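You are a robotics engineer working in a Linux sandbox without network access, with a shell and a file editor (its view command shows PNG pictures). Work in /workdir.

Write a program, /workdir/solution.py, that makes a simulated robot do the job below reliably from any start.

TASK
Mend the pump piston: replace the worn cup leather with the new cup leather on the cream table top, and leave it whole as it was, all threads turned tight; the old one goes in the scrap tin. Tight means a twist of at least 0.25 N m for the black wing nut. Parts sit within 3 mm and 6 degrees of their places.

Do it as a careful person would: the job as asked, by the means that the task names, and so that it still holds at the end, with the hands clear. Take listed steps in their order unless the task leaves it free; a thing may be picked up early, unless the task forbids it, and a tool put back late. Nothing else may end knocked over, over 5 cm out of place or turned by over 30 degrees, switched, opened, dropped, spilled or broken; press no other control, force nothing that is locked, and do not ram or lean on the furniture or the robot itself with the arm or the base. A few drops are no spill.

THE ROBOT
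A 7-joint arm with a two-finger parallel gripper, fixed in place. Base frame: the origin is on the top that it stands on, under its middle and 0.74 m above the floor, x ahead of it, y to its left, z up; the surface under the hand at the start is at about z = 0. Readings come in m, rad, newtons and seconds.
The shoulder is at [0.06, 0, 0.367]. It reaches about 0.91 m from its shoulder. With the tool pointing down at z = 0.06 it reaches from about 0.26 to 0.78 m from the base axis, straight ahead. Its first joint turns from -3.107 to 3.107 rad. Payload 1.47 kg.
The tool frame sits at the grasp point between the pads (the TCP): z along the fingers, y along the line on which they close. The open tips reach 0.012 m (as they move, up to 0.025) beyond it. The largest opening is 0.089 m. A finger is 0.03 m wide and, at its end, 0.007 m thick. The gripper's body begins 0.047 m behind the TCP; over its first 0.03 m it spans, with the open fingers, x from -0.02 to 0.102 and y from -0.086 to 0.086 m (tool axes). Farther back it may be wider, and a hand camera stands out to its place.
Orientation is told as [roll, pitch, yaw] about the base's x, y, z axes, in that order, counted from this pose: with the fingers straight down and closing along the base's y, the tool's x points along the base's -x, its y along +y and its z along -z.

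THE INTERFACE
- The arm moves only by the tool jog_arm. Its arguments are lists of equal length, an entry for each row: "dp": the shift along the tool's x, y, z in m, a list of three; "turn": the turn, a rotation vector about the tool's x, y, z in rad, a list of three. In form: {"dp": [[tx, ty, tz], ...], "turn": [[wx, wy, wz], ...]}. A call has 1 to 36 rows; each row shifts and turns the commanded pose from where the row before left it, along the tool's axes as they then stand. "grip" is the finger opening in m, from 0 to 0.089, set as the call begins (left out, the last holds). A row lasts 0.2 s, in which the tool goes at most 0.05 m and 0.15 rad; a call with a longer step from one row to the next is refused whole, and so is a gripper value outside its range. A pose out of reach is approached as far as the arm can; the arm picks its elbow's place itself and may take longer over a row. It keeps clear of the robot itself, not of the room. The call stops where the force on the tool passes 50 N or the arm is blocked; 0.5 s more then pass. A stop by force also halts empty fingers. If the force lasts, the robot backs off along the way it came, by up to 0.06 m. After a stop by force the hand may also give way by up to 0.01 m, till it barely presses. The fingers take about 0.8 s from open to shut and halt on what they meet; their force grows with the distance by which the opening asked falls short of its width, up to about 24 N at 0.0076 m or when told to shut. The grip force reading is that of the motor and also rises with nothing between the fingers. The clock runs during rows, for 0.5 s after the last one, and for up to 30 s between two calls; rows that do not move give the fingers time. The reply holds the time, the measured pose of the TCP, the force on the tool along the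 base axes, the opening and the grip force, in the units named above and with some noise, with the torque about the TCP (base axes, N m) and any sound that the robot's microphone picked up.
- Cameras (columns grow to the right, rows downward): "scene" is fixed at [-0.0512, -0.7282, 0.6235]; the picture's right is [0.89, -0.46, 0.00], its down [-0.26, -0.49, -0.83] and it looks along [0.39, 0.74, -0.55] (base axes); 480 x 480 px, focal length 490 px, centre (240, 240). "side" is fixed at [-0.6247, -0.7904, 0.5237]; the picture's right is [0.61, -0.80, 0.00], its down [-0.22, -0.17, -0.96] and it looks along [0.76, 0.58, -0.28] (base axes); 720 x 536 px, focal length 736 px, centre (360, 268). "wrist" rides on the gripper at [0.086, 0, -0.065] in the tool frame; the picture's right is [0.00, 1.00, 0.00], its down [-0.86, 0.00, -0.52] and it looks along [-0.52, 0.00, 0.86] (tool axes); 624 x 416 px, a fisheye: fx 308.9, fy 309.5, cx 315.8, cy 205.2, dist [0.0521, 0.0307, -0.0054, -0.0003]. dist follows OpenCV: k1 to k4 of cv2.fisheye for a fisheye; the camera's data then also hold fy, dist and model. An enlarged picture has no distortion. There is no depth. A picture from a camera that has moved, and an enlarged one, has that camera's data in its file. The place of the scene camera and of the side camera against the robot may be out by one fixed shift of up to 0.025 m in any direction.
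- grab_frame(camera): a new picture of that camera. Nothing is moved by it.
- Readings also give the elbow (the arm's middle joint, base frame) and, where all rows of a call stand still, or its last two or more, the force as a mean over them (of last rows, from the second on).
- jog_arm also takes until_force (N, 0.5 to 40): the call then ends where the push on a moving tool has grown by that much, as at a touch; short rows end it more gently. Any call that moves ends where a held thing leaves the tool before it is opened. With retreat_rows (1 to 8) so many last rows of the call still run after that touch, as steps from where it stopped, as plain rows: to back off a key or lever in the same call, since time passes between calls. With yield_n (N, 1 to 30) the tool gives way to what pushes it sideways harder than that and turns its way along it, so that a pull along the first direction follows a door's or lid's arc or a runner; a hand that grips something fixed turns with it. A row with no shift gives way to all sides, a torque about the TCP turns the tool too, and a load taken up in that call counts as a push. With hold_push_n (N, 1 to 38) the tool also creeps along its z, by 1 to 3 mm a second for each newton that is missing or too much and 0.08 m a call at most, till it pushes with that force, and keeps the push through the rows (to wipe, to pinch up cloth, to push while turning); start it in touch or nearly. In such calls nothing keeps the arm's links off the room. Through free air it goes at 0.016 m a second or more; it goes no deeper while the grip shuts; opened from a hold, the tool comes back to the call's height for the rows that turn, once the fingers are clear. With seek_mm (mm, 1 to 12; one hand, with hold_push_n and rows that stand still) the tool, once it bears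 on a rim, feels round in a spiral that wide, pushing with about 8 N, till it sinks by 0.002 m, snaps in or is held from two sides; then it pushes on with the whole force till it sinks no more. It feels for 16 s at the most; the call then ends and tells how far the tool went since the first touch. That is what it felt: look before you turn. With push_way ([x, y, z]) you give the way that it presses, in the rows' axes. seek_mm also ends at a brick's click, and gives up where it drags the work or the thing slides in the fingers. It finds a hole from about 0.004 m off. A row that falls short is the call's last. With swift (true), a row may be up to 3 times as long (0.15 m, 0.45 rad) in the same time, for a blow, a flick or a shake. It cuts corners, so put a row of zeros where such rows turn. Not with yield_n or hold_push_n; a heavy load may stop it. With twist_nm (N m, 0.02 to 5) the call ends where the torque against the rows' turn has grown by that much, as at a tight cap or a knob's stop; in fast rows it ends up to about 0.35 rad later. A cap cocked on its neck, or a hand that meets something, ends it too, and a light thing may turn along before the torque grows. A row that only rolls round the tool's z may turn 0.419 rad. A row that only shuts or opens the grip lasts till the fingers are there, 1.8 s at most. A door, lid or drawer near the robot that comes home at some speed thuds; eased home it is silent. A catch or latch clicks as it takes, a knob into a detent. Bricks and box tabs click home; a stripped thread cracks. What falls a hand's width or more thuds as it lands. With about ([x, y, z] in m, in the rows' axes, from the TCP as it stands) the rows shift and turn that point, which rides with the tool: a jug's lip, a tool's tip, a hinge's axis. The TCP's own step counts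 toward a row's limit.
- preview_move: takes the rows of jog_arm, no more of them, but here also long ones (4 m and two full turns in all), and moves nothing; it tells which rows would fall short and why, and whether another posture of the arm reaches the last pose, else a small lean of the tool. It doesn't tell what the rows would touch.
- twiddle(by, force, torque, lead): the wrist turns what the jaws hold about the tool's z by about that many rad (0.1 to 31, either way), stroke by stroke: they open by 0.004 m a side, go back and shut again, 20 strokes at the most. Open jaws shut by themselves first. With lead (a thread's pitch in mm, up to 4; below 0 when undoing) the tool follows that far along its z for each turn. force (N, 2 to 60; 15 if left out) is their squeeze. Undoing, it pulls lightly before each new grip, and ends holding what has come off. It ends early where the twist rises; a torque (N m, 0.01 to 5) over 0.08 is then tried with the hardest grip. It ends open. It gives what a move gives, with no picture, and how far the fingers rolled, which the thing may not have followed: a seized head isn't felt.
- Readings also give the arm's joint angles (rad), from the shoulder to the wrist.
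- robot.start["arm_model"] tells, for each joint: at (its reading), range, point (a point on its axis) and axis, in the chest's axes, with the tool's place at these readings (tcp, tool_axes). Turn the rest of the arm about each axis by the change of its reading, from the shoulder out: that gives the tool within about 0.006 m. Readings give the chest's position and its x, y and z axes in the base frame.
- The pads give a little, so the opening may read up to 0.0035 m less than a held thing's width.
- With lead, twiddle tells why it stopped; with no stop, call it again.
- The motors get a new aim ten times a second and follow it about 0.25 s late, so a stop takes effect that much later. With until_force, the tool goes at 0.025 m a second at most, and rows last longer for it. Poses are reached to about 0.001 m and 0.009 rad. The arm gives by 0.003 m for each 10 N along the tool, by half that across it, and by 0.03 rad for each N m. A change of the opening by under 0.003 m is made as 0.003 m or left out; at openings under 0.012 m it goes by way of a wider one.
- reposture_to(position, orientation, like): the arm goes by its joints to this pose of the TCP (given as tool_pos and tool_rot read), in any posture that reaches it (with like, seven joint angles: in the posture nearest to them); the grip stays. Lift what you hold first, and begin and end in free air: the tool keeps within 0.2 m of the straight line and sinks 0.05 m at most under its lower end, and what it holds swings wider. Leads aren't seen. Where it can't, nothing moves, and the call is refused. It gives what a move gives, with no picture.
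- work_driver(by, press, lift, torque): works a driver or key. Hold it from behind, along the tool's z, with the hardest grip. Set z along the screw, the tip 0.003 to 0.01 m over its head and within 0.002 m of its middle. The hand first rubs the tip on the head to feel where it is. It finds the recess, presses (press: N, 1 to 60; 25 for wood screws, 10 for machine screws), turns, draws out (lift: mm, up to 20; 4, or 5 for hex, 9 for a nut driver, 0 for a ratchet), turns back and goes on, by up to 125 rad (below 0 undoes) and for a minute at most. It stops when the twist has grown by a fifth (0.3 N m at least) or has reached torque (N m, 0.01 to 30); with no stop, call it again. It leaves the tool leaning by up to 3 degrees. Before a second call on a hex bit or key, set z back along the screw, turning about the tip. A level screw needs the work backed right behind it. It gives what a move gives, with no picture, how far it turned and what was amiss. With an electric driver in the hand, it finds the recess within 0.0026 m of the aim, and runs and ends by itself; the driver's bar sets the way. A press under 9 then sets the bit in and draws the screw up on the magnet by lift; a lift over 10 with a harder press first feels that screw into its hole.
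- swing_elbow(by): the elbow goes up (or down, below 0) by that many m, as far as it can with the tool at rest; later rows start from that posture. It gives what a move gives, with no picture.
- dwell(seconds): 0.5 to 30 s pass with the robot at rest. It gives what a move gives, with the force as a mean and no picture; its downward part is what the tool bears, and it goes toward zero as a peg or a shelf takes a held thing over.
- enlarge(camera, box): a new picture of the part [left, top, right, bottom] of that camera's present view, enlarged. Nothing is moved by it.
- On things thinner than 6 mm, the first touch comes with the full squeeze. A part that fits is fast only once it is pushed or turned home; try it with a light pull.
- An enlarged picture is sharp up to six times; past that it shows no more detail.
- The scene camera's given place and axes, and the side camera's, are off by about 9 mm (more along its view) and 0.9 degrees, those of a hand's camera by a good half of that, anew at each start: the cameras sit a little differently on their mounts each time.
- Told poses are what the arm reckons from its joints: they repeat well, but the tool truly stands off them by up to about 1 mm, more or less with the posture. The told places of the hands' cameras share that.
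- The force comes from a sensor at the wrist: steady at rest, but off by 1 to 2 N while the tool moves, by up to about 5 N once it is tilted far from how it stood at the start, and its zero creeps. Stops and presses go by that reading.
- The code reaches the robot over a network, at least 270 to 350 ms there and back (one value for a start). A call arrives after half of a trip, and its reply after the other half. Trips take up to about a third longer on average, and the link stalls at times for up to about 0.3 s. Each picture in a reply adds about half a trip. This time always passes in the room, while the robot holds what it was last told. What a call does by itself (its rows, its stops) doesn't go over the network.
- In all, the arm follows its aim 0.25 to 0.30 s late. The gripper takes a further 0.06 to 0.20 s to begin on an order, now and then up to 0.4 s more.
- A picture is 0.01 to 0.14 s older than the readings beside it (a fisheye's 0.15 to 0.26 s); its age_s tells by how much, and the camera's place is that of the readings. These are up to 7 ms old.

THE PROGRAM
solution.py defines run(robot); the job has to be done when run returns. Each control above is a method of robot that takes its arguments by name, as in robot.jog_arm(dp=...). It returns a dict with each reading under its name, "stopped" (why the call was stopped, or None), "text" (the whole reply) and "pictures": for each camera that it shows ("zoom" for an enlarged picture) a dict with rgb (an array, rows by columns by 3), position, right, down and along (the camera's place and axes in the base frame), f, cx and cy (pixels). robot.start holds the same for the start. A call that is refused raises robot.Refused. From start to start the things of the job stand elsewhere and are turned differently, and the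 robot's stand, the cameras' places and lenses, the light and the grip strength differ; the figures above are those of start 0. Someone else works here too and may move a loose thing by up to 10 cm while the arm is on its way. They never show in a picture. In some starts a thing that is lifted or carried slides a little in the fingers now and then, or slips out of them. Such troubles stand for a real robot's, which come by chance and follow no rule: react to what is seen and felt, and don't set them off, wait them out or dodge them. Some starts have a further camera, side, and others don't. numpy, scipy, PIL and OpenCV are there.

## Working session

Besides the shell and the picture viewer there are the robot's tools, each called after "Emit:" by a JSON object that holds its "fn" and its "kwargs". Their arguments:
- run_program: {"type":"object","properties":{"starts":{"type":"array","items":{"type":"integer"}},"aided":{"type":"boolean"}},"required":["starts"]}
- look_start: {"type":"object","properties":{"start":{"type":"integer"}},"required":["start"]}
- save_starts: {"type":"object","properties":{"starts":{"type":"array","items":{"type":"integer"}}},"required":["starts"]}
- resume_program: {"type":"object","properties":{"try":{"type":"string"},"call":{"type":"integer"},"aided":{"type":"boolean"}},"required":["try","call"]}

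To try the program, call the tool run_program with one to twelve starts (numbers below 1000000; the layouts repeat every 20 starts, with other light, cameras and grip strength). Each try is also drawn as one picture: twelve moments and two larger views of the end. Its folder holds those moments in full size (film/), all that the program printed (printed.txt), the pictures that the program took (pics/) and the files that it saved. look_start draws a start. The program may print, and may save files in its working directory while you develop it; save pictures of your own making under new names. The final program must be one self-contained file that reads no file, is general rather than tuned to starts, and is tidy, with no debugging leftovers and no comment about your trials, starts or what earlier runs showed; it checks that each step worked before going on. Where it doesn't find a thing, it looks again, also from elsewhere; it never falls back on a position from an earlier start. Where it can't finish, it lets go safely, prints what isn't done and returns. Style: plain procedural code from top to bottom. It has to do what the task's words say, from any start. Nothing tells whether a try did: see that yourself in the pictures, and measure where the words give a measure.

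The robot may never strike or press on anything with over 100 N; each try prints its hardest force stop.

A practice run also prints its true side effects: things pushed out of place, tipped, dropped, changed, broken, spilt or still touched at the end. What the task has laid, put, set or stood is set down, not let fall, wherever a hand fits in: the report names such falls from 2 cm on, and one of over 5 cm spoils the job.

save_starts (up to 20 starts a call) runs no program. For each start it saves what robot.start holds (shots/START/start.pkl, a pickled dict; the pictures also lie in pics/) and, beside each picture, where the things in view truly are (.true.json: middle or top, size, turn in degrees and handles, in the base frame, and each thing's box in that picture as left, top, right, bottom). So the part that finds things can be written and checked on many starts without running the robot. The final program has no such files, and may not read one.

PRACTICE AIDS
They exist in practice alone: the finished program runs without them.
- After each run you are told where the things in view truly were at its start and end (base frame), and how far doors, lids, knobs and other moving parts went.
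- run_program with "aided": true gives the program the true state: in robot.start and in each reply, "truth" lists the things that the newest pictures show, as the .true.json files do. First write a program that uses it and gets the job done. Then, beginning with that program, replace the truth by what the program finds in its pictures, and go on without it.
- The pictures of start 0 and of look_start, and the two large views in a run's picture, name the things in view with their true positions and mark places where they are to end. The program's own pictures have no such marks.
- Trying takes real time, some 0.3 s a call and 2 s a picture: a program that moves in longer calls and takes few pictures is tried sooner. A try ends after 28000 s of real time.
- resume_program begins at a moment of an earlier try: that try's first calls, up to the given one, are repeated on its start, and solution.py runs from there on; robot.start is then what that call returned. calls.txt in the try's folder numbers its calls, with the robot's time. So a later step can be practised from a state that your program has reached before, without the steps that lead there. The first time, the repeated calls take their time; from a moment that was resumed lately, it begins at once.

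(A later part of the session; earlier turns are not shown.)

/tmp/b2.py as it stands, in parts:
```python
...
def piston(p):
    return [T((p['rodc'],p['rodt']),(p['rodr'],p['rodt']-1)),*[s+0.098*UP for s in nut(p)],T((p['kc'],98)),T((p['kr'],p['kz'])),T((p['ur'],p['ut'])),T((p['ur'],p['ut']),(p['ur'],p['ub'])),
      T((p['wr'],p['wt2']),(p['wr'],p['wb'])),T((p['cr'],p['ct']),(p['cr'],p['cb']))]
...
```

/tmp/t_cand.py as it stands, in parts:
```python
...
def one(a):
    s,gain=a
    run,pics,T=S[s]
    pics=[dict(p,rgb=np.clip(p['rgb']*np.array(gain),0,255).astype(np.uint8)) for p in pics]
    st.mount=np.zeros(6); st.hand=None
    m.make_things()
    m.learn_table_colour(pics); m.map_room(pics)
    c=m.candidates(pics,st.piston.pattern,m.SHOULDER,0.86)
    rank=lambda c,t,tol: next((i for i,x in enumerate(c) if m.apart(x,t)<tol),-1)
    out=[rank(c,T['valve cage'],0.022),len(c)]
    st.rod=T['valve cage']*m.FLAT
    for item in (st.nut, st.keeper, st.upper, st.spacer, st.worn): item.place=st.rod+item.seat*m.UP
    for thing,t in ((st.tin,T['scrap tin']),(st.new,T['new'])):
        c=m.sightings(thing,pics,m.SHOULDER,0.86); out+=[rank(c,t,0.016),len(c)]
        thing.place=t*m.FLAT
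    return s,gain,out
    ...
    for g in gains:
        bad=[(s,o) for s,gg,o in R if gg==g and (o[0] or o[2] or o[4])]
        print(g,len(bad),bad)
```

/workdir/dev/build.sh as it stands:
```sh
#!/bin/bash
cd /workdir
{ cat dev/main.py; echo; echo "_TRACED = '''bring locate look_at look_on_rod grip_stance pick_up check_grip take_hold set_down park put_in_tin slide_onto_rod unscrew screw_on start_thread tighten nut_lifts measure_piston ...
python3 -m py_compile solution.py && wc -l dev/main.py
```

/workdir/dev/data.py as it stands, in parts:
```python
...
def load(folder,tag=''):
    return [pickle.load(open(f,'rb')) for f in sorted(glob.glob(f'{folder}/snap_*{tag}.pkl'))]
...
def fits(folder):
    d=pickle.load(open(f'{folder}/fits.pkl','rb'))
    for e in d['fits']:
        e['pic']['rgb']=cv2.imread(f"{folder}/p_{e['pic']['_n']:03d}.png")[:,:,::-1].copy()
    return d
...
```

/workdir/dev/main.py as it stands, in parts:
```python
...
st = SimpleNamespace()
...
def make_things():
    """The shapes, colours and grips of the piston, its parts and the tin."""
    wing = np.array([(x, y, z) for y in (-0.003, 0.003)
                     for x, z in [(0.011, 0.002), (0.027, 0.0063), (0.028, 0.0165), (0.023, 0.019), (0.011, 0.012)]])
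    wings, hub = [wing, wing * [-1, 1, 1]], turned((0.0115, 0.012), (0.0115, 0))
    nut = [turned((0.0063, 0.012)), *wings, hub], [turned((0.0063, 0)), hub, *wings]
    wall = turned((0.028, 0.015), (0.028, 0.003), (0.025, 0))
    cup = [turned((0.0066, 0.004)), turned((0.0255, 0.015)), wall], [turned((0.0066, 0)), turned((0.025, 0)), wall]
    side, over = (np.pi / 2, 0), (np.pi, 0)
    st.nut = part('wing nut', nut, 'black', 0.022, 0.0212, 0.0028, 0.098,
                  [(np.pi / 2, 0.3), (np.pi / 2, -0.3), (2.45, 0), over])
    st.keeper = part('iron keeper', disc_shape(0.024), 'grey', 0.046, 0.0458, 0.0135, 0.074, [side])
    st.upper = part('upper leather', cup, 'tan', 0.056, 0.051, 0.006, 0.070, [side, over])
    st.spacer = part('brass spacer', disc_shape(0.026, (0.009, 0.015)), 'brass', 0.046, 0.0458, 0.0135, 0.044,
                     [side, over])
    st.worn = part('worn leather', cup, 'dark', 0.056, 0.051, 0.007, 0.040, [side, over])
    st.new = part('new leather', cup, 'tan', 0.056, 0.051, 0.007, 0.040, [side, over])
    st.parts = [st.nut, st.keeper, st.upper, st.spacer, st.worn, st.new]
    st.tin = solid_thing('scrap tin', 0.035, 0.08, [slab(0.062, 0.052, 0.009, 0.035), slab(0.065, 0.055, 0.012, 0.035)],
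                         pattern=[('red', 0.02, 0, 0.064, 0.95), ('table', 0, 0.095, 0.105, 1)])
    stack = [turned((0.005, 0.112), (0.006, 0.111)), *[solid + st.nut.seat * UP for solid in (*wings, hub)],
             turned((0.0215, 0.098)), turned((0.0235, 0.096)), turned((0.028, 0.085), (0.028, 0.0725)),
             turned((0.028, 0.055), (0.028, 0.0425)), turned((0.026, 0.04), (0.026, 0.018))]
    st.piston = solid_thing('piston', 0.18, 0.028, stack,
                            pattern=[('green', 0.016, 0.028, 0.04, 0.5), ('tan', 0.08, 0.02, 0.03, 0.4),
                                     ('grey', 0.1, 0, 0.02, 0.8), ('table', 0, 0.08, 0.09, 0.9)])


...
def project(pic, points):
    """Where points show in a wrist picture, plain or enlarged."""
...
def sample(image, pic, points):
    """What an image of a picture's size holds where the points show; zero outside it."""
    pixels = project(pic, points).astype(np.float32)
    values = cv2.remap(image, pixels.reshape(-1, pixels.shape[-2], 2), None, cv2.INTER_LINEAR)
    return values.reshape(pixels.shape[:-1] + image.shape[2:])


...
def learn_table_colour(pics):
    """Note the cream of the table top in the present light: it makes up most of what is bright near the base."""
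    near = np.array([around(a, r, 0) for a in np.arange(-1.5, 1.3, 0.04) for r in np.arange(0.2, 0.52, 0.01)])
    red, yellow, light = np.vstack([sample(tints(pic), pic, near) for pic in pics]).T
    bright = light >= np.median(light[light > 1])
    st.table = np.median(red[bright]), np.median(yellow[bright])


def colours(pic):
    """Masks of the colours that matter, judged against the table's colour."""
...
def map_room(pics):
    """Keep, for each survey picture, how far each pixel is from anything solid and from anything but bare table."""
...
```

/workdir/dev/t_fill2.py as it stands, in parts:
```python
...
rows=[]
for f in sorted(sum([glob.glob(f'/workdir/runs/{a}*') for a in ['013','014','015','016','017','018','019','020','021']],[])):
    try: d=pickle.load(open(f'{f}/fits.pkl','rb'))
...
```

```bash
cd /workdir && cat > /tmp/t_cand3.py <<'EOF'
import sys; sys.path.insert(0,'/workdir/dev')
import numpy as np, pickle, cv2
import main as m
from main import st
S=pickle.load(open('/tmp/S.pkl','rb'))
tiles=[]
res=[]
for s in S:
    run,pics,T=S[s]
    st.mount=np.zeros(6); st.hand=None
    m.make_things()
    m.learn_table_colour(pics); m.map_room(pics)
    cell=0.004
    steps=np.arange(-0.12,0.12,cell)
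    grid=T['valve cage']*m.FLAT+np.dstack(np.meshgrid(steps,steps,[0.0]))
    sc=[];parts=[]
    for pic in pics:
        masks,score,pp=m.colours(pic),1.0,[]
        for colour,z,inner,outer,share in st.piston.pattern:
            size=int(outer/cell); radii=np.hypot(*np.mgrid[-size:size+1,-size:size+1])*cell
            ring=((radii>=inner)&(radii<=outer)).astype(np.float32)
            shown=cv2.filter2D(m.sample(masks[colour]*~st.fingers,pic,grid+z*m.UP),-1,ring/ring.sum())
            score=score*(np.minimum(shown/share,1)+0.1*shown)/1.1; pp.append(shown)
        sc.append(score); parts.append(pp)
    sc=np.array(sc); tot=sc.max(0)+0.3*sc.sum(0)
    i,j=np.unravel_index(tot.argmax(),tot.shape); k=sc[:,i,j].argmax()
    res.append((tot.max(),s,np.round([p[i,j] for p in parts[k]],2),k))
res.sort(key=lambda r:r[0])
for r in res: print(round(float(r[0]),2),r[1],r[2])
for r in res[:4]:
    run,pics,T=S[r[1]]; m.learn_table_colour(pics)
    pic=pics[r[3]]; u,v=m.project(pic,T['valve cage']*m.FLAT+[0,0,0.05]).astype(int)
    M=m.colours(pic)
    im=pic['rgb'][:,:,::-1]
    ov=np.dstack([M['grey'],M['green'],M['tan']])*255
    crop=lambda a: cv2.resize(np.pad(a.astype(np.uint8),((60,60),(60,60),(0,0)))[v:v+120,u:u+120],(360,360),interpolation=cv2.INTER_NEAREST)
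    tiles.append(np.vstack([crop(im),crop(ov)]))
cv2.imwrite('/tmp/a.png',np.hstack(tiles))
EOF
python3 /tmp/t_cand3.py
```

```text
0.2 175 [0.42 0.08 0.97 1.  ]
0.34 115 [0.37 0.17 0.97 0.76]
0.4 160 [0.5  0.14 0.94 1.  ]
0.44 120 [0.49 0.15 1.   1.  ]
0.56 140 [0.56 0.19 0.99 1.  ]
0.6 60 [0.49 0.21 1.   1.  ]
0.63 77 [0.52 0.22 1.   0.93]
0.68 257 [0.52 0.23 1.   0.91]
0.73 162 [0.52 0.23 1.   1.  ]
0.74 203 [0.52 0.34 0.83 0.68]
0.76 179 [0.57 0.37 0.59 0.74]
0.79 112 [0.62 0.4  0.88 0.52]
0.83 165 [0.56 0.24 0.97 1.  ]
0.87 243 [0.53 0.25 1.   0.94]
0.93 118 [0.55 0.35 1.   0.82]
0.94 139 [0.5  0.3  0.99 1.  ]
0.95 161 [0.53 0.31 1.   1.  ]
0.97 177 [0.5  0.34 1.   0.76]
1.01 137 [0.55 0.3  1.   0.9 ]
1.02 105 [0.55 0.31 1.   1.  ]
1.05 223 [0.54 0.3  1.   0.95]
1.05 247 [0.55 0.3  0.97 0.9 ]
1.05 246 [0.54 0.31 1.   0.91]
1.07 103 [0.54 0.31 1.   0.96]
1.08 136 [0.53 0.29 1.   1.  ]
1.08 251 [0.49 0.29 1.   1.  ]
1.08 116 [0.52 0.32 1.   1.  ]
1.09 141 [0.57 0.32 0.99 1.  ]
1.09 133 [0.51 0.35 1.   0.94]
1.1 104 [0.58 0.35 1.   0.9 ]
1.13 244 [0.56 0.33 1.   0.87]
1.13 172 [0.52 0.34 0.96 0.92]
1.14 210 [0.48 0.34 1.   0.84]
1.15 178 [0.54 0.37 1.   0.85]
1.15 242 [0.58 0.34 1.   1.  ]
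1.16 101 [0.54 0.34 1.   1.  ]
1.17 106 [0.54 0.34 0.99 0.91]
1.19 107 [0.54 0.33 1.   0.9 ]
1.19 108 [0.55 0.35 1.   1.  ]
1.19 176 [0.52 0.32 0.99 1.  ]
1.21 142 [0.54 0.35 0.97 0.99]
1.21 173 [0.67 0.42 0.97 0.89]
1.24 249 [0.62 0.37 1.   0.82]
1.25 110 [0.48 0.35 0.99 0.87]
1.26 248 [0.56 0.34 1.   0.99]
1.3 102 [0.55 0.38 0.95 1.  ]
1.33 202 [0.56 0.41 0.97 0.88]
1.36 250 [0.65 0.41 0.98 0.78]
1.4 253 [0.66 0.44 0.96 0.87]
1.43 233 [0.67 0.39 1.   0.88]
1.43 111 [0.53 0.39 1.   1.  ]
1.46 113 [0.67 0.43 0.98 0.88]
1.58 109 [0.63 0.4  0.87 0.87]
1.87 254 [0.61 0.4  0.97 0.89]
2.07 174 [0.67 0.5  0.98 0.89]
2.08 134 [0.63 0.44 1.   0.89]
2.1 74 [0.65 0.48 0.98 0.89]
```

View /tmp/a.png

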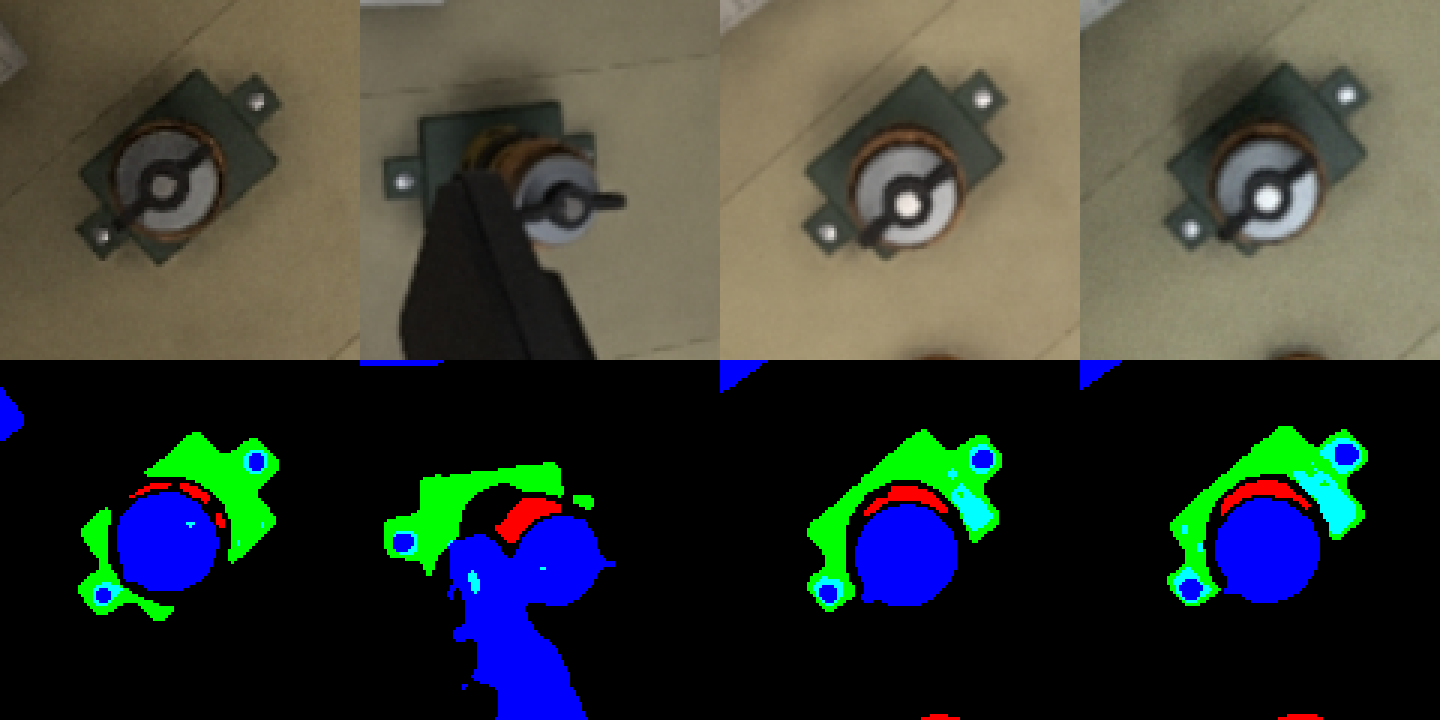

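```bash
cd /workdir && sed -i "s/('tan', 0.08, 0.02, 0.03, 0.4)/('tan', 0.08, 0.02, 0.03, 0.15)/" dev/main.py && sed -i 's/rank(c,t,0.016)/rank(c,t,0.03)/; s/if gg==g and (o\[0\] or o\[2\] or o\[4\])/if gg==g and (o[0] or o[2] or o[4] or o[1]>1)/' /tmp/t_cand.py && python3 /tmp/t_cand.py
```

```text
(1, 1, 1) 1 [(110, [0, 2, 0, 8, 0, 8])]
(0.8, 1, 1.1) 1 [(110, [0, 2, 0, 8, 0, 8])]
(1.2, 1, 0.8) 2 [(110, [0, 2, 0, 8, 0, 8]), (111, [0, 2, 0, 8, 0, 8])]
(0.85, 1, 0.85) 1 [(110, [0, 2, 0, 8, 0, 8])]
(1.15, 0.95, 1.15) 2 [(110, [0, 2, 0, 8, 0, 8]), (111, [0, 2, 0, 8, 0, 8])]
(0.6, 0.6, 0.6) 2 [(110, [0, 2, 0, 8, 0, 8]), (175, [-1, 0, 0, 8, 0, 3])]
(1.35, 1.35, 1.35) 1 [(110, [0, 2, 0, 8, 0, 8])]
```

```bash
cd /workdir && sed -i "s/\['013','014','015','016','017','018','019','020','021'\]/['013','014','015','016','017','018','019','021','022','025','028']/" dev/t_fill2.py && time python3 dev/t_fill2.py && python3 - <<'EOF'
import pickle,numpy as np
R=pickle.load(open('/tmp/rows.pkl','rb'))
for name in sorted({r['name'] for r in R}):
    for good in (True,False):
        v=sorted((round(float(r['own']),2),r['f'][-12:],r['n'],round(float(r['tilt']),1),round(float(r['score']),2)) for r in R if r['name']==name and (r['err']<0.004)==good)
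        print(name,'true' if good else 'FALSE',len(v),v[:4] if good else v[::-1][:4])
EOF
```

```text
822
brass spacer true 122 [(0.75, '028_start251', 218, 0.0, 0.89), (0.86, '021_start142', 243, 0.0, 0.91), (0.91, '022_start160', 229, 0.0, 0.91), (0.91, '028_start251', 258, 0.0, 0.89)]
brass spacer FALSE 3 [(1.0, '021_start139', 283, 0.0, 0.88), (1.0, '021_start139', 272, 0.0, 0.88), (0.81, '021_start140', 282, 1.5, 0.43)]
iron keeper true 110 [(0.64, '015_start113', 769, 1.6, 0.65), (0.64, '015_start113', 776, 1.6, 0.65), (0.64, '015_start113', 783, 1.6, 0.65), (0.64, '015_start113', 790, 1.6, 0.65)]
iron keeper FALSE 6 [(1.0, '015_start113', 525, 0.0, 0.77), (0.0, '021_start142', 418, 1.3, 0.54), (0.0, '021_start139', 374, 1.5, 0.51), (0.0, '021_start139', 366, 1.6, 0.53)]
new leather true 80 [(1.0, '014_start102', 177, 0.0, 0.84), (1.0, '014_start109', 173, 0.0, 0.88), (1.0, '014_start110', 174, 0.0, 0.89), (1.0, '015_start113', 172, 0.0, 0.89)]
new leather FALSE 29 [(0.11, '021_start141', 247, 1.9, 0.61), (0.02, '021_start141', 212, 1.8, 0.53), (0.01, '021_start141', 235, 1.2, 0.62), (0.0, '021_start141', 352, 1.2, 0.58)]
scrap tin true 174 [(0.21, '021_start133', 187, 0.0, 0.93), (0.22, '021_start133', 180, 0.0, 0.92), (0.24, '014_start110', 27, 0.0, 0.92), (0.24, '021_start133', 169, 0.0, 0.92)]
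scrap tin FALSE 1 [(0.25, '016_start110', 4, 0.0, 0.91)]
upper leather true 96 [(0.99, '021_start133', 341, 1.6, 0.85), (1.0, '014_start102', 141, 0.0, 0.86), (1.0, '014_start102', 216, 0.0, 0.88), (1.0, '014_start109', 134, 0.0, 0.87)]
upper leather FALSE 33 [(1.0, '016_start110', 27, 2.7, 0.5), (1.0, '016_start110', 7, 3.1, 0.8), (0.67, '021_start136', 385, 2.2, 0.61), (0.11, '021_start136', 322, 1.2, 0.76)]
wing nut true 122 [(0.76, '/017_start74', 14, 1.6, 0.77), (0.77, '021_start137', 429, 1.6, 0.64), (0.82, '028_start253', 267, 1.6, 0.62), (0.85, '028_start251', 106, 3.1, 0.53)]
wing nut FALSE 2 [(0.07, '021_start140', 449, 0.8, 0.39), (0.0, '/017_start74', 10, 1.0, 0.39)]
worn leather true 43 [(0.15, '015_start120', 184, 0.0, 0.8), (0.3, '021_start139', 192, 0.0, 0.83), (0.44, '021_start140', 195, 0.0, 0.85), (0.61, '025_start202', 175, 0.0, 0.9)]
worn leather FALSE 1 [(0.73, '021_start136', 171, 0.0, 0.46)]
real	0m23.099s
user	0m21.937s
sys	0m0.924s
```

```bash
cd /workdir && cat dev/logger.py && python3 - <<'EOF'
import pickle,numpy as np
for run in ('028_start248','028_start254'):
    d=pickle.load(open(f'runs/{run}/fits.pkl','rb'))
    last=None
    for e in d['fits']:
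        for t in e['pic'].get('_truth') or []:
            if t['name']=='valve cage':
                y={k:v for k,v in t.items() if k not in('name','box','size')}
                key=str(y.get('turn',y))
                if key!=last: print(run,e['pic']['_n'],e.get('name'),y)
                last=key
EOF
```

```text
# ================= development logging =================
import pickle as _pk, traceback as _tb, time as _tm
_L = []
_N = [0]
def _log(*a):
    with open('log.txt', 'a') as f: f.write(' '.join(str(x) for x in a) + '\n')
def _r(x, k=4):
    if isinstance(x, SimpleNamespace): return x.name
    if isinstance(x, (float, np.floating)): return round(float(x), k)
    if isinstance(x, np.ndarray): return np.round(x, k).tolist() if x.size < 10 else '...'
    if isinstance(x, (list, tuple)): return [_r(v, k) for v in x] if len(x) < 8 else '...'
    if isinstance(x, dict): return 'pic'
    if callable(x): return getattr(x, '__name__', 'f')
    return x
class _Robot:
    def __init__(s, r): s._r = r; s.start = r.start; s.Refused = r.Refused
    def __getattr__(s, n):
        def call(**kw):
            _N[0] += 1
            r = getattr(s._r, n)(**kw)
            if r.get('pictures'):
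                for p in r['pictures'].values(): p['_n'] = _N[0]; p['_truth'] = r.get('truth'); p['_hand'] = st.hand.name if st.hand else None
            else:
                snd = [l[:200] for l in r['text'].split('\n') if 'sound' in l or 'heard' in l or ('short' in l and not r['stopped'])]
                _log('      #%d' % _N[0], r.get('time'), len(kw.get('dp', [])), {k: _r(v, 3) for k, v in kw.items() if k not in ('dp', 'turn', 'push_way', 'like', 'position', 'orientation')} or '', r['tool_pos'], r['tool_rot'], 'F', r.get('mean force', r['force']), 'M', r['ft_torque'][2], 'w', r['gripper_width'], 'q', np.round(r['joint angles'], 1).tolist(), ('STOP ' + r['stopped'][:110]) if r['stopped'] else '', *snd)
            return r
        return call
_D = [0]
def _trace(name):
    f = globals()[name]
    def g(*a, **k):
        _log('  ' * _D[0] + '>' + name, _r(list(a)))
        _D[0] += 1
        try: out = f(*a, **k)
        finally: _D[0] -= 1
        _log('  ' * _D[0] + '<' + name, _r(out), ('foot %s lean %.3f' % (_r(st.grip_middle), level_lean())) if name in ('check_grip', 'take_hold') and st.hand else '')
        return out
    g.__name__ = name
    globals()[name] = g
for _n in _TRACED:
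    if _n in globals(): _trace(_n)
_fit = fit
def _keep(pic): return {k: v for k, v in pic.items() if k not in ('rgb', 'edges')}
def fit(pic, thing, axes, guess, spans, pivot=UP, angles=(0.0,)):
    t = _tm.process_time()
    out = _fit(pic, thing, axes, guess, spans, pivot, angles)
    tr = [x for x in pic.get('_truth') or [] if 'leaflet' not in x['name']]
    c = lambda x: np.array(x.get('centre', x.get('top')))
    near = sorted(tr, key=lambda x: np.linalg.norm(c(x) - out[0]))[:1]
    tl = np.arccos(np.clip(axes[2, 2], -1, 1))
    if out[2] > 0.35 or tl < 0.05: _log('  ' * _D[0] + 'FIT #%d' % pic['_n'], _r(out[0]), 'tilt %.2f ang %.3f score %.2f' % (tl, *out[1:]), *[(x['name'], c(x).tolist(), x.get('yaw'), x.get('tilt')) for x in near])
    _L.append(dict(pic=_keep(pic), name=thing.name, lying=axes, guess=guess, spans=spans, axis=pivot, angles=angles, out=out, mount=st.mount.copy(), pos=st.pos, axes=st.axes, opening=st.opening))
    if not pic.get('_saved'): cv2.imwrite('p_%03d.png' % pic['_n'], pic['rgb'][:, :, ::-1]); pic['_saved'] = 1
    return out
_picture = picture
def picture():
    pic = _picture()
    _L.append(dict(pic={k: v for k, v in pic.items() if k != 'rgb'}, mount=st.mount.copy(), pos=st.pos, axes=st.axes))
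    cv2.imwrite('p_%03d.png' % pic['_n'], pic['rgb'][:, :, ::-1])
    return pic
_run = run
def run(robot):
    try: _run(_Robot(robot))
    except Exception: print(_tb.format_exc()[-900:])
    _pk.dump(dict(fits=_L, table=getattr(st, 'table', None), rod=getattr(st, 'rod', None), mount=st.mount), open('fits.pkl', 'wb'))
    print('t', st.reply['time'])
028_start248 4 None {'centre': [0.29, -0.15, 0.028], 'yaw': -90.0, 'tilt': 0, 'foot_top_z': [0.016, 0.04]}
028_start248 175 scrap tin {'centre': [0.291, -0.149, 0.028], 'yaw': -115.0, 'tilt': 0, 'foot_top_z': [0.016, 0.04]}
028_start254 4 None {'centre': [0.629, -0.078, 0.028], 'yaw': -45.0, 'tilt': 0, 'foot_top_z': [0.016, 0.04]}
028_start254 226 new leather {'centre': [0.629, -0.078, 0.028], 'yaw': -24.0, 'tilt': 0, 'foot_top_z': [0.016, 0.04]}
```

```bash
cd /workdir && python3 - <<'EOF'
import pickle,numpy as np
R=pickle.load(open('/tmp/rows.pkl','rb'))
v=sorted((round(float(r['own']),2),r['f'][-12:],r['n'],round(float(r['tilt']),1),round(float(r['thr']),2)) for r in R if r['name']=='worn leather')
print(v)
EOF
```

```text
[(0.15, '015_start120', 184, 0.0, 1.0), (0.3, '021_start139', 192, 0.0, 1.0), (0.44, '021_start140', 195, 0.0, 1.0), (0.61, '025_start202', 175, 0.0, 1.0), (0.63, '022_start161', 177, 0.0, 1.0), (0.65, '022_start179', 183, 0.0, 1.0), (0.69, '022_start160', 192, 0.0, 1.0), (0.72, '015_start113', 170, 0.0, 1.0), (0.72, '022_start177', 179, 0.0, 1.0), (0.72, '028_start253', 176, 0.0, 1.0), (0.73, '021_start136', 171, 0.0, 1.0), (0.77, '028_start243', 179, 0.0, 1.0), (0.79, '015_start115', 178, 0.0, 1.0), (0.79, '021_start137', 172, 0.0, 1.0), (0.83, '022_start162', 171, 0.0, 1.0), (0.83, '028_start248', 184, 0.0, 1.0), (0.86, '028_start249', 176, 0.0, 1.0), (0.88, '022_start173', 174, 0.0, 1.0), (0.89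, '025_start203', 181, 0.0, 1.0), (0.89, '028_start242', 179, 0.0, 1.0), (0.89, '028_start257', 178, 0.0, 1.0), (0.92, '021_start141', 176, 0.0, 1.0), (0.93, '022_start178', 206, 3.1, 1.0), (0.95, '021_start142', 178, 0.0, 1.0), (0.98, '015_start118', 171, 0.0, 1.0), (0.98, '021_start133', 189, 0.0, 1.0), (0.98, '028_start251', 238, 0.0, 1.0), (0.98, '028_start254', 192, 0.0, 1.0), (0.99, '014_start109', 171, 0.0, 1.0), (0.99, '025_start210', 169, 0.0, 1.0), (0.99, '028_start247', 173, 0.0, 1.0), (1.0, '014_start102', 175, 0.0, 1.0), (1.0, '014_start110', 172, 0.0, 1.0), (1.0, '015_start116', 169, 0.0, 1.0), (1.0, '021_start134', 182, 0.0, 1.0), (1.0, '022_start165', 189, 0.0, 1.0), (1.0, '022_start172', 230, 0.0, 1.0), (1.0, '022_start174', 177, 0.0, 1.0), (1.0, '022_start175', 192, 0.0, 1.0), (1.0, '022_start176', 171, 0.0, 1.0), (1.0, '028_start246', 177, 0.0, 1.0), (1.0, '028_start250', 176, 0.1, 0.22), (1.0, '028_start250', 192, 0.0, 0.0), (1.0, '028_start250', 208, 0.0, 1.0)]
```

```bash
cd /workdir && python3 - <<'EOF'
import pickle,numpy as np
for run in ('028_start248','028_start254'):
    d=pickle.load(open(f'runs/{run}/fits.pkl','rb'))
    last=None
    for e in d['fits']:
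        n=e['pic']['_n']
        if n==last: continue
        last=n
        print(run,n,e.get('name'),[(t['name'][:10],t.get('centre')[2],t.get('yaw')) for t in e['pic'].get('_truth') or [] if t.get('centre') and np.hypot(*(np.array(t['centre'])-d['rod'])[:2])<0.01])
EOF
```

```text
028_start248 4 None [('valve cage', 0.028, -90.0), ('brass spac', 0.057, -90.0), ('cup leathe', 0.077, -90.0), ('iron keepe', 0.086, -90.0), ('black wing', 0.108, -90.0), ('worn cup l', 0.048, -90.0)]
028_start248 6 None [('valve cage', 0.028, -90.0), ('brass spac', 0.057, -90.0), ('cup leathe', 0.077, -90.0), ('iron keepe', 0.086, -90.0), ('black wing', 0.108, -90.0), ('worn cup l', 0.048, -90.0)]
028_start248 8 None [('valve cage', 0.028, -90.0), ('brass spac', 0.057, -90.0), ('cup leathe', 0.077, -90.0), ('iron keepe', 0.086, -90.0), ('black wing', 0.108, -90.0), ('worn cup l', 0.048, -90.0)]
028_start248 10 None [('valve cage', 0.028, -90.0), ('brass spac', 0.057, -90.0), ('cup leathe', 0.077, -90.0), ('iron keepe', 0.086, -90.0), ('black wing', 0.108, -90.0), ('worn cup l', 0.048, -90.0)]
028_start248 12 None [('valve cage', 0.028, -90.0), ('brass spac', 0.057, -90.0), ('cup leathe', 0.077, -90.0), ('iron keepe', 0.086, -90.0), ('black wing', 0.108, -90.0), ('worn cup l', 0.048, -90.0)]
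028_start248 14 piston [('valve cage', 0.028, -90.0), ('brass spac', 0.057, -90.0), ('cup leathe', 0.077, -90.0), ('iron keepe', 0.086, -90.0), ('black wing', 0.108, -90.0), ('worn cup l', 0.048, -90.0)]
028_start248 16 piston [('valve cage', 0.028, -90.0), ('brass spac', 0.057, -90.0), ('cup leathe', 0.077, -90.0), ('iron keepe', 0.086, -90.0), ('black wing', 0.108, -90.0), ('worn cup l', 0.048, -90.0)]
028_start248 18 piston [('valve cage', 0.028, -90.0), ('brass spac', 0.057, -90.0), ('cup leathe', 0.077, -90.0), ('iron keepe', 0.086, -90.0), ('black wing', 0.108, -90.0), ('worn cup l', 0.048, -90.0)]
028_start248 20 piston [('valve cage', 0.028, -90.0), ('brass spac', 0.057, -90.0), ('cup leathe', 0.077, -90.0), ('iron keepe', 0.086, -90.0), ('black wing', 0.108, -90.0), ('worn cup l', 0.048, -90.0)]
028_start248 22 piston [('valve cage', 0.028, -90.0), ('brass spac', 0.057, -90.0), ('cup leathe', 0.077, -90.0), ('iron keepe', 0.086, -90.0), ('black wing', 0.108, -90.0), ('worn cup l', 0.048, -90.0)]
028_start248 24 piston [('valve cage', 0.028, -90.0), ('brass spac', 0.057, -90.0), ('cup leathe', 0.077, -90.0), ('iron keepe', 0.086, -90.0), ('black wing', 0.108, -90.0), ('worn cup l', 0.048, -90.0)]
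028_start248 34 scrap tin [('valve cage', 0.028, -90.0), ('brass spac', 0.057, -90.0), ('cup leathe', 0.077, -90.0), ('iron keepe', 0.086, -90.0), ('black wing', 0.108, -90.0), ('worn cup l', 0.048, -90.0)]
028_start248 36 wing nut [('valve cage', 0.028, -90.0), ('brass spac', 0.057, -90.0), ('cup leathe', 0.077, -90.0), ('iron keepe', 0.086, -90.0), ('black wing', 0.108, -90.0), ('worn cup l', 0.048, -90.0)]
028_start248 119 wing nut [('valve cage', 0.028, -90.0), ('brass spac', 0.057, -90.0), ('cup leathe', 0.078, -90.0), ('iron keepe', 0.086, -90.0), ('worn cup l', 0.048, -90.0)]
028_start248 121 iron keeper [('valve cage', 0.028, -90.0), ('brass spac', 0.057, -90.0), ('cup leathe', 0.078, -90.0), ('iron keepe', 0.086, -90.0), ('worn cup l', 0.048, -90.0)]
028_start248 134 iron keeper [('valve cage', 0.028, -90.0), ('brass spac', 0.057, -90.0), ('cup leathe', 0.078, -90.0), ('worn cup l', 0.048, -90.0)]
028_start248 136 upper leather [('valve cage', 0.028, -90.0), ('brass spac', 0.057, -90.0), ('cup leathe', 0.078, -90.0), ('worn cup l', 0.048, -90.0)]
028_start248 148 upper leather [('valve cage', 0.028, -90.0), ('brass spac', 0.057, -90.0), ('worn cup l', 0.048, -90.0)]
028_start248 150 brass spacer [('valve cage', 0.028, -90.0), ('brass spac', 0.057, -90.0), ('worn cup l', 0.048, -90.0)]
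028_start248 162 brass spacer [('valve cage', 0.028, -90.0), ('worn cup l', 0.048, -90.0)]
028_start248 164 scrap tin [('valve cage', 0.028, -90.0), ('worn cup l', 0.048, -90.0)]
028_start248 166 worn leather [('valve cage', 0.028, -90.0), ('worn cup l', 0.048, -90.0)]
028_start248 175 scrap tin [('valve cage', 0.028, -115.0)]
028_start248 182 scrap tin [('valve cage', 0.028, -115.0)]
028_start248 184 worn leather [('valve cage', 0.028, -115.0)]
028_start248 186 new leather [('valve cage', 0.028, -115.0)]
028_start248 194 new leather [('valve cage', 0.028, -115.0), ('cup leathe', 0.157, -91.0)]
028_start248 204 new leather [('valve cage', 0.028, -115.0), ('cup leathe', 0.048, -91.0)]
028_start248 206 brass spacer [('valve cage', 0.028, -115.0), ('cup leathe', 0.048, -91.0)]
028_start248 215 brass spacer [('valve cage', 0.028, -115.0), ('cup leathe', 0.048, -91.0), ('brass spac', 0.157, -84.0)]
028_start248 223 brass spacer [('valve cage', 0.028, -115.0), ('cup leathe', 0.048, -95.0), ('brass spac', 0.057, -79.0)]
028_start248 225 upper leather [('valve cage', 0.028, -115.0), ('cup leathe', 0.048, -95.0), ('brass spac', 0.057, -79.0)]
028_start248 233 upper leather [('valve cage', 0.028, -115.0), ('cup leathe', 0.048, -95.0), ('brass spac', 0.057, -79.0), ('cup leathe', 0.158, -88.0)]
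028_start248 243 upper leather [('valve cage', 0.028, -115.0), ('cup leathe', 0.048, -95.0), ('brass spac', 0.057, -79.0), ('cup leathe', 0.078, -89.0)]
028_start248 245 iron keeper [('valve cage', 0.028, -115.0), ('cup leathe', 0.048, -95.0), ('brass spac', 0.057, -79.0), ('cup leathe', 0.078, -89.0)]
028_start248 252 iron keeper [('valve cage', 0.028, -115.0), ('cup leathe', 0.048, -95.0), ('brass spac', 0.057, -79.0), ('cup leathe', 0.078, -89.0), ('iron keepe', 0.156, -90.0)]
028_start248 258 iron keeper [('valve cage', 0.028, -115.0), ('cup leathe', 0.048, -95.0), ('brass spac', 0.057, -79.0), ('cup leathe', 0.078, -89.0), ('iron keepe', 0.086, -90.0)]
028_start248 260 wing nut [('valve cage', 0.028, -115.0), ('cup leathe', 0.048, -95.0), ('brass spac', 0.057, -79.0), ('cup leathe', 0.078, -89.0), ('iron keepe', 0.086, -90.0)]
028_start248 269 wing nut [('valve cage', 0.028, -115.0), ('cup leathe', 0.048, -95.0), ('brass spac', 0.057, -79.0), ('cup leathe', 0.078, -89.0), ('iron keepe', 0.086, -90.0)]
028_start248 278 wing nut [('valve cage', 0.028, -115.0), ('cup leathe', 0.048, -95.0), ('brass spac', 0.057, -79.0), ('cup leathe', 0.078, -89.0), ('iron keepe', 0.086, -90.0), ('black wing', 0.163, 80.0)]
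028_start248 348 wing nut [('valve cage', 0.028, -115.0), ('cup leathe', 0.047, -95.0), ('brass spac', 0.057, -79.0), ('cup leathe', 0.077, -89.0), ('iron keepe', 0.086, -90.0), ('black wing', 0.108, 13.0)]
028_start254 4 None [('valve cage', 0.028, -45.0), ('brass spac', 0.057, -45.0), ('cup leathe', 0.077, -45.0), ('iron keepe', 0.086, -45.0), ('black wing', 0.108, -45.0), ('worn cup l', 0.048, -45.0)]
028_start254 6 None [('valve cage', 0.028, -45.0), ('brass spac', 0.057, -45.0), ('cup leathe', 0.077, -45.0), ('iron keepe', 0.086, -45.0), ('black wing', 0.108, -45.0), ('worn cup l', 0.048, -45.0)]
028_start254 8 None [('valve cage', 0.028, -45.0), ('brass spac', 0.057, -45.0), ('cup leathe', 0.077, -45.0), ('iron keepe', 0.086, -45.0), ('black wing', 0.108, -45.0), ('worn cup l', 0.048, -45.0)]
028_start254 10 None [('valve cage', 0.028, -45.0), ('brass spac', 0.057, -45.0), ('cup leathe', 0.077, -45.0), ('iron keepe', 0.086, -45.0), ('black wing', 0.108, -45.0), ('worn cup l', 0.048, -45.0)]
028_start254 12 None [('valve cage', 0.028, -45.0), ('brass spac', 0.057, -45.0), ('cup leathe', 0.077, -45.0), ('iron keepe', 0.086, -45.0), ('black wing', 0.108, -45.0), ('worn cup l', 0.048, -45.0)]
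028_start254 14 piston [('valve cage', 0.028, -45.0), ('brass spac', 0.057, -45.0), ('cup leathe', 0.077, -45.0), ('iron keepe', 0.086, -45.0), ('black wing', 0.108, -45.0), ('worn cup l', 0.048, -45.0)]
028_start254 16 piston [('valve cage', 0.028, -45.0), ('brass spac', 0.057, -45.0), ('cup leathe', 0.077, -45.0), ('iron keepe', 0.086, -45.0), ('black wing', 0.108, -45.0), ('worn cup l', 0.048, -45.0)]
028_start254 18 piston [('valve cage', 0.028, -45.0), ('brass spac', 0.057, -45.0), ('cup leathe', 0.077, -45.0), ('iron keepe', 0.086, -45.0), ('black wing', 0.108, -45.0), ('worn cup l', 0.048, -45.0)]
028_start254 20 piston [('valve cage', 0.028, -45.0), ('brass spac', 0.057, -45.0), ('cup leathe', 0.077, -45.0), ('iron keepe', 0.086, -45.0), ('black wing', 0.108, -45.0), ('worn cup l', 0.048, -45.0)]
028_start254 22 piston [('valve cage', 0.028, -45.0), ('brass spac', 0.057, -45.0), ('cup leathe', 0.077, -45.0), ('iron keepe', 0.086, -45.0), ('black wing', 0.108, -45.0), ('worn cup l', 0.048, -45.0)]
028_start254 24 piston [('valve cage', 0.028, -45.0), ('brass spac', 0.057, -45.0), ('cup leathe', 0.077, -45.0), ('iron keepe', 0.086, -45.0), ('black wing', 0.108, -45.0), ('worn cup l', 0.048, -45.0)]
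028_start254 30 scrap tin [('valve cage', 0.028, -45.0), ('brass spac', 0.057, -45.0), ('cup leathe', 0.077, -45.0), ('iron keepe', 0.086, -45.0), ('black wing', 0.108, -45.0), ('worn cup l', 0.048, -45.0)]
028_start254 32 wing nut [('valve cage', 0.028, -45.0), ('brass spac', 0.057, -45.0), ('cup leathe', 0.077, -45.0), ('iron keepe', 0.086, -45.0), ('black wing', 0.108, -45.0), ('worn cup l', 0.048, -45.0)]
028_start254 114 wing nut [('valve cage', 0.028, -45.0), ('brass spac', 0.057, -45.0), ('cup leathe', 0.078, -45.0), ('iron keepe', 0.086, -45.0), ('worn cup l', 0.048, -45.0)]
028_start254 116 iron keeper [('valve cage', 0.028, -45.0), ('brass spac', 0.057, -45.0), ('cup leathe', 0.078, -45.0), ('iron keepe', 0.086, -45.0), ('worn cup l', 0.048, -45.0)]
028_start254 129 iron keeper [('valve cage', 0.028, -45.0), ('brass spac', 0.057, -45.0), ('cup leathe', 0.078, -45.0), ('worn cup l', 0.048, -45.0)]
028_start254 142 iron keeper [('valve cage', 0.028, -45.0), ('brass spac', 0.057, -45.0), ('cup leathe', 0.078, -45.0), ('worn cup l', 0.048, -45.0)]
028_start254 144 upper leather [('valve cage', 0.028, -45.0), ('brass spac', 0.057, -45.0), ('cup leathe', 0.078, -45.0), ('worn cup l', 0.048, -45.0)]
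028_start254 156 upper leather [('valve cage', 0.028, -45.0), ('brass spac', 0.057, -45.0), ('worn cup l', 0.048, -45.0)]
028_start254 158 brass spacer [('valve cage', 0.028, -45.0), ('brass spac', 0.057, -45.0), ('worn cup l', 0.048, -45.0)]
028_start254 170 brass spacer [('valve cage', 0.028, -45.0), ('worn cup l', 0.048, -45.0)]
028_start254 172 scrap tin [('valve cage', 0.028, -45.0), ('worn cup l', 0.048, -45.0)]
028_start254 174 worn leather [('valve cage', 0.028, -45.0), ('worn cup l', 0.048, -45.0)]
028_start254 183 scrap tin [('valve cage', 0.028, -45.0)]
028_start254 190 scrap tin [('valve cage', 0.028, -45.0)]
028_start254 192 worn leather [('valve cage', 0.028, -45.0)]
028_start254 194 new leather [('valve cage', 0.028, -45.0)]
028_start254 202 new leather [('valve cage', 0.028, -45.0), ('cup leathe', 0.155, -173.0)]
028_start254 209 new leather [('valve cage', 0.028, -45.0)]
028_start254 216 new leather [('valve cage', 0.028, -45.0), ('cup leathe', 0.157, -176.0)]
028_start254 226 new leather [('valve cage', 0.028, -24.0), ('cup leathe', 0.048, -177.0)]
028_start254 228 brass spacer [('valve cage', 0.028, -24.0), ('cup leathe', 0.048, -177.0)]
028_start254 235 brass spacer [('valve cage', 0.028, -24.0), ('cup leathe', 0.048, -177.0), ('brass spac', 0.156, -46.0)]
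028_start254 245 brass spacer [('valve cage', 0.028, -24.0), ('cup leathe', 0.048, -159.0), ('brass spac', 0.057, -51.0)]
028_start254 247 upper leather [('valve cage', 0.028, -24.0), ('cup leathe', 0.048, -159.0), ('brass spac', 0.057, -51.0)]
028_start254 254 upper leather [('valve cage', 0.028, -24.0), ('cup leathe', 0.048, -159.0), ('brass spac', 0.057, -51.0), ('cup leathe', 0.159, -42.0)]
028_start254 262 upper leather [('valve cage', 0.028, -24.0), ('cup leathe', 0.048, -159.0), ('brass spac', 0.057, -51.0), ('cup leathe', 0.078, -43.0)]
028_start254 264 iron keeper [('valve cage', 0.028, -24.0), ('cup leathe', 0.048, -159.0), ('brass spac', 0.057, -51.0), ('cup leathe', 0.078, -43.0)]
028_start254 272 iron keeper [('valve cage', 0.028, -24.0), ('cup leathe', 0.048, -159.0), ('brass spac', 0.057, -51.0), ('cup leathe', 0.078, -43.0), ('iron keepe', 0.155, -23.0)]
028_start254 278 iron keeper [('valve cage', 0.028, -24.0), ('cup leathe', 0.048, -159.0), ('brass spac', 0.057, -51.0), ('cup leathe', 0.078, -43.0), ('iron keepe', 0.086, -23.0)]
028_start254 280 wing nut [('valve cage', 0.028, -24.0), ('cup leathe', 0.048, -159.0), ('brass spac', 0.057, -51.0), ('cup leathe', 0.078, -43.0), ('iron keepe', 0.086, -23.0)]
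028_start254 287 wing nut [('valve cage', 0.028, -24.0), ('cup leathe', 0.048, -159.0), ('brass spac', 0.057, -51.0), ('cup leathe', 0.078, -43.0), ('iron keepe', 0.086, -23.0), ('black wing', 0.159, 105.0)]
028_start254 349 wing nut [('valve cage', 0.028, -24.0), ('cup leathe', 0.047, -159.0), ('brass spac', 0.057, -52.0), ('cup leathe', 0.077, -43.0), ('iron keepe', 0.086, -23.0), ('black wing', 0.108, 55.0)]
```

```bash
cd /workdir && python3 dev/brief.py 028_start248 166 176 all; echo; python3 dev/brief.py 028_start254 214 226 all; echo;  python3 dev/brief.py 028_start254 233 246 all
```

```text
FIT #166 [0.2904, -0.1511, 0.0479] tilt 0.00 ang 0.000 score 0.68 (worn cup leather, [0.29, -0.151, 0.048], -90.0, 0)
<look_on_rod True
#167 2 {grip: 0.072} [0.2911 -0.15 0.1802] [0.002 0.003 0.995] F [0.3 0.6 0.2] w 0.0716 q [-0.6 -0.4 0.1 2.9 0.0 0.6 1.5]
#168 3  [0.2901 -0.1502 0.1044] [0.0 0.0 0.986] F [-0.2 0.6 0.1] w 0.0716 q [-0.7 -0.1 0.1 2.9 0.0 0.3 1.6]
#169 8 {uf4} [0.291 -0.1507 0.0702] [-0.002 0.002 0.995] F [0.1 0.6 0.4] w 0.0716 q [-0.6 0.1 0.0 2.9 -0.1 0.1 1.6]
#170 2  [0.2898 -0.1507 0.0703] [-0.002 0.002 0.995] F [-0.1 0.3 0.4] w 0.0716 q [-0.6 0.1 0.0 2.9 -0.1 0.1 1.6]
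#171 2  [0.2901 -0.1495 0.0701] [-0.002 0.002 0.995] F [-0.1 0.4 0.5] w 0.0716 q [-0.6 0.1 0.0 2.9 -0.1 0.1 1.6]
#172 2 {grip: 0.0} [0.2909 -0.1495 0.07] [0.002 -0.003 0.995] F [-0.09 0.62 0.81] w 0.0496 q [-0.7 0.1 0.1 2.9 -0.1 0.1 1.6]
<take_hold True foot [0.0009, -0.0001, 0.0221] lean -0.003
<pick_up True
#173 4  [0.2904 -0.1493 0.1799] [0.002 -0.003 0.995] F [-0.2 0.6 0.2] w 0.0496 q [-0.7 -0.4 0.1 2.9 0.1 0.6 1.5]
#174 21  [0.2901 0.1064 0.2192] [0.002 0.003 -2.714] F [-0.2 0.3 0.1] w 0.0496 q [0.3 -0.6 0.1 2.9 0.1 0.8 -0.1]
FIT #175 [0.2889, 0.1066, 0.0175] tilt 0.00 ang 1.641 score 0.85 (scrap tin, [0.289, 0.106, 0.018], -86.0, 0)
>set_down [[0.2889, 0.1066, 0.004]]
#176 3  [0.2882 0.1056 0.1809] [-0.002 -0.005 -2.553] F [0.2 0.1 -0.1] w 0.0496 q [0.4 -0.5 0.1 3.0 0.1 0.7 -0.2]

#214 5  [0.4652 -0.308 0.1793] [-0.001 0.004 2.489] F [0.2 0.0 0.3] w 0.0505 q [-0.1 0.4 -0.6 2.1 0.3 0.8 -0.2]
>slide_onto_rod [0.04, -1.7074]
#215 10  [0.6305 -0.0777 0.1797] [0.002 0.0 1.439] F [0.1 -0.7 0.3] w 0.0505 q [0.4 0.6 -0.7 1.7 0.5 0.9 1.3]
FIT #216 [0.6303, -0.0784, 0.1574] tilt 0.00 ang -0.001 score 0.79 (cup leather, [0.631, -0.078, 0.157], -176.0, 0)
<check_grip True foot [0.0008, 0.0001, 0.0223] lean 0.005
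#217 2  [0.6285 -0.0784 0.1469] [-0.003 0.009 1.428] F [0.3 -0.3 0.6] w 0.0505 q [0.4 0.7 -0.6 1.8 0.5 0.9 1.2]
#218 2  [0.6303 -0.0777 0.1471] [0.0 0.0 1.436] F [0.3 -0.2 0.4] w 0.0505 q [0.4 0.7 -0.6 1.8 0.5 0.9 1.2]
#219 2  [0.6298 -0.0776 0.1471] [0.001 0.007 1.435] F [0.1 -0.4 0.0] w 0.0505 q [0.4 0.7 -0.6 1.8 0.5 0.9 1.2]
#220 18 {uf4} [0.6301 -0.0762 0.1431] [0.002 0.005 1.435] F [-0.2 -0.5 0.8] w 0.0505 q [0.4 0.7 -0.6 1.8 0.5 0.9 1.2] STOP row 3: touch
#221 3 {hold_push_n: 7 seek_mm: 4} [0.6291 -0.0784 0.0692] [0.0 0.003 1.433] F [-0.12 -0.25 2.96] w 0.0502 q [0.3 0.8 -0.5 1.8 0.6 0.7 1.2] STOP row 3: it sank and bears again or is held from two sides
#222 2 {uf4} [0.6294 -0.0785 0.0692] [0.0 0.003 1.433] F [0.2 -0.3 0.8] w 0.0502 q [0.3 0.8 -0.5 1.7 0.6 0.7 1.2] STOP row 2: touch
<slide_onto_rod True
#223 2 {grip: 0.071} [0.6294 -0.0785 0.0692] [0.0 0.003 1.433] F [0.4 -0.49 0.53] w 0.0714 q [0.3 0.8 -0.5 1.7 0.6 0.7 1.2]
#224 4  [0.6292 -0.0789 0.18] [0.0 0.003 1.433] F [0.1 -0.5 0.7] w 0.0714 q [0.4 0.6 -0.7 1.8 0.5 0.9 1.3]
#225 2  [0.6301 -0.0776 0.1797] [0.0 0.003 1.433] F [0.3 -0.3 0.5] w 0.0714 q [0.4 0.6 -0.7 1.8 0.5 0.9 1.3]
FIT #226 [0.6296, -0.0786, 0.0474] tilt 0.00 ang 0.000 score 0.72 (cup leather, [0.63, -0.078, 0.048], -177.0, 0)
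<look_on_rod True
>bring ['brass spacer', 'fit_on_rod', 'seated']

#233 5  [0.3644 -0.0612 0.18] [0.0 -0.002 2.943] F [0.3 -0.5 -2.3] w 0.046 q [0.5 -0.3 -0.7 2.8 -0.4 0.6 0.3]
>slide_onto_rod [0.044, -1.7074]
#234 13  [0.6295 -0.078 0.1798] [-0.003 0.003 1.438] F [0.5 -0.4 -2.1] w 0.046 q [0.5 0.6 -0.7 1.8 0.5 0.9 1.2]
FIT #235 [0.6295, -0.0774, 0.1557] tilt 0.00 ang 0.004 score 0.85 (brass spacer, [0.63, -0.077, 0.156], -46.0, 0)
<check_grip True foot [-0.0007, 0.0001, 0.0241] lean -0.004
#236 2  [0.6295 -0.0799 0.1546] [0.0 -0.005 1.429] F [0.6 0.0 -2.2] w 0.046 q [0.4 0.7 -0.7 1.8 0.6 0.9 1.2]
#237 2  [0.629 -0.0788 0.1549] [0.0 -0.005 1.431] F [0.5 -0.2 -2.3] w 0.046 q [0.4 0.7 -0.7 1.8 0.5 0.9 1.2]
#238 2  [0.63 -0.0785 0.1535] [0.0 -0.005 1.44] F [0.5 -0.3 -2.2] w 0.046 q [0.4 0.7 -0.7 1.8 0.5 0.9 1.2]
#239 17 {uf4} [0.63 -0.0785 0.1274] [0.0 -0.005 1.44] F [0.0 -0.4 -2.3] w 0.046 q [0.4 0.7 -0.6 1.8 0.6 0.8 1.2] STOP row 8: touch
#240 3 {hold_push_n: 7 seek_mm: 4} [0.6281 -0.0801 0.0785] [0.0 -0.014 1.457] F [0.57 0.01 3.46] w 0.0448 q [0.4 0.8 -0.6 1.8 0.6 0.8 1.1] STOP row 3: it sank and bears again or is held from two sides
#241 2 {uf4} [0.6282 -0.0806 0.0787] [0.0 -0.014 1.457] F [0.8 0.0 -1.7] w 0.0448 q [0.3 0.8 -0.6 1.8 0.6 0.8 1.1] STOP row 2: touch
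<slide_onto_rod True
#242 2 {grip: 0.066} [0.6283 -0.0806 0.0787] [0.0 -0.014 1.457] F [0.47 -0.19 -0.31] w 0.0657 q [0.3 0.8 -0.6 1.8 0.6 0.8 1.1]
#243 4  [0.6282 -0.081 0.1797] [0.0 -0.014 1.457] F [0.2 -0.7 -0.1] w 0.0657 q [0.4 0.6 -0.7 1.8 0.5 0.9 1.2]
#244 2  [0.6295 -0.0777 0.1798] [0.003 0.002 1.457] F [0.6 -0.2 0.4] w 0.0657 q [0.4 0.6 -0.7 1.8 0.5 0.9 1.2]
FIT #245 [0.6287, -0.0786, 0.0566] tilt 0.00 ang 0.000 score 0.75 (brass spacer, [0.629, -0.078, 0.057], -51.0, 0)
<look_on_rod True
>bring ['upper leather', 'fit_on_rod', 'seated']
#246 20  [0.4903 -0.0217 0.18] [0.0 -0.002 -2.443] F [0.2 -0.2 0.4] w 0.0657 q [0.3 0.1 -0.3 2.4 0.1 0.7 -0.8]
```

```bash
cd /workdir && python3 - <<'EOF'
import pickle,glob,numpy as np
out=[]
for f in sorted(glob.glob('runs/0*_start*/fits.pkl')):
    try: d=pickle.load(open(f,'rb'))
    except Exception: continue
    if not isinstance(d,dict): continue
    ys=[t['yaw'] for e in d['fits'] for t in e['pic'].get('_truth') or [] if t['name']=='valve cage']
    if len(ys)>30: out.append(abs(ys[-1]-ys[0]))
print(len(out),sorted(out)[::-1][:15])
EOF
cp dev/main.py dev/main_v8.py; dev/build.sh
```

```text
61 [360.0, 360.0, 360.0, 360.0, 360.0, 360.0, 360.0, 360.0, 360.0, 358.0, 357.0, 25.0, 21.0, 11.0, 3.0]
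1115 dev/main.py
```

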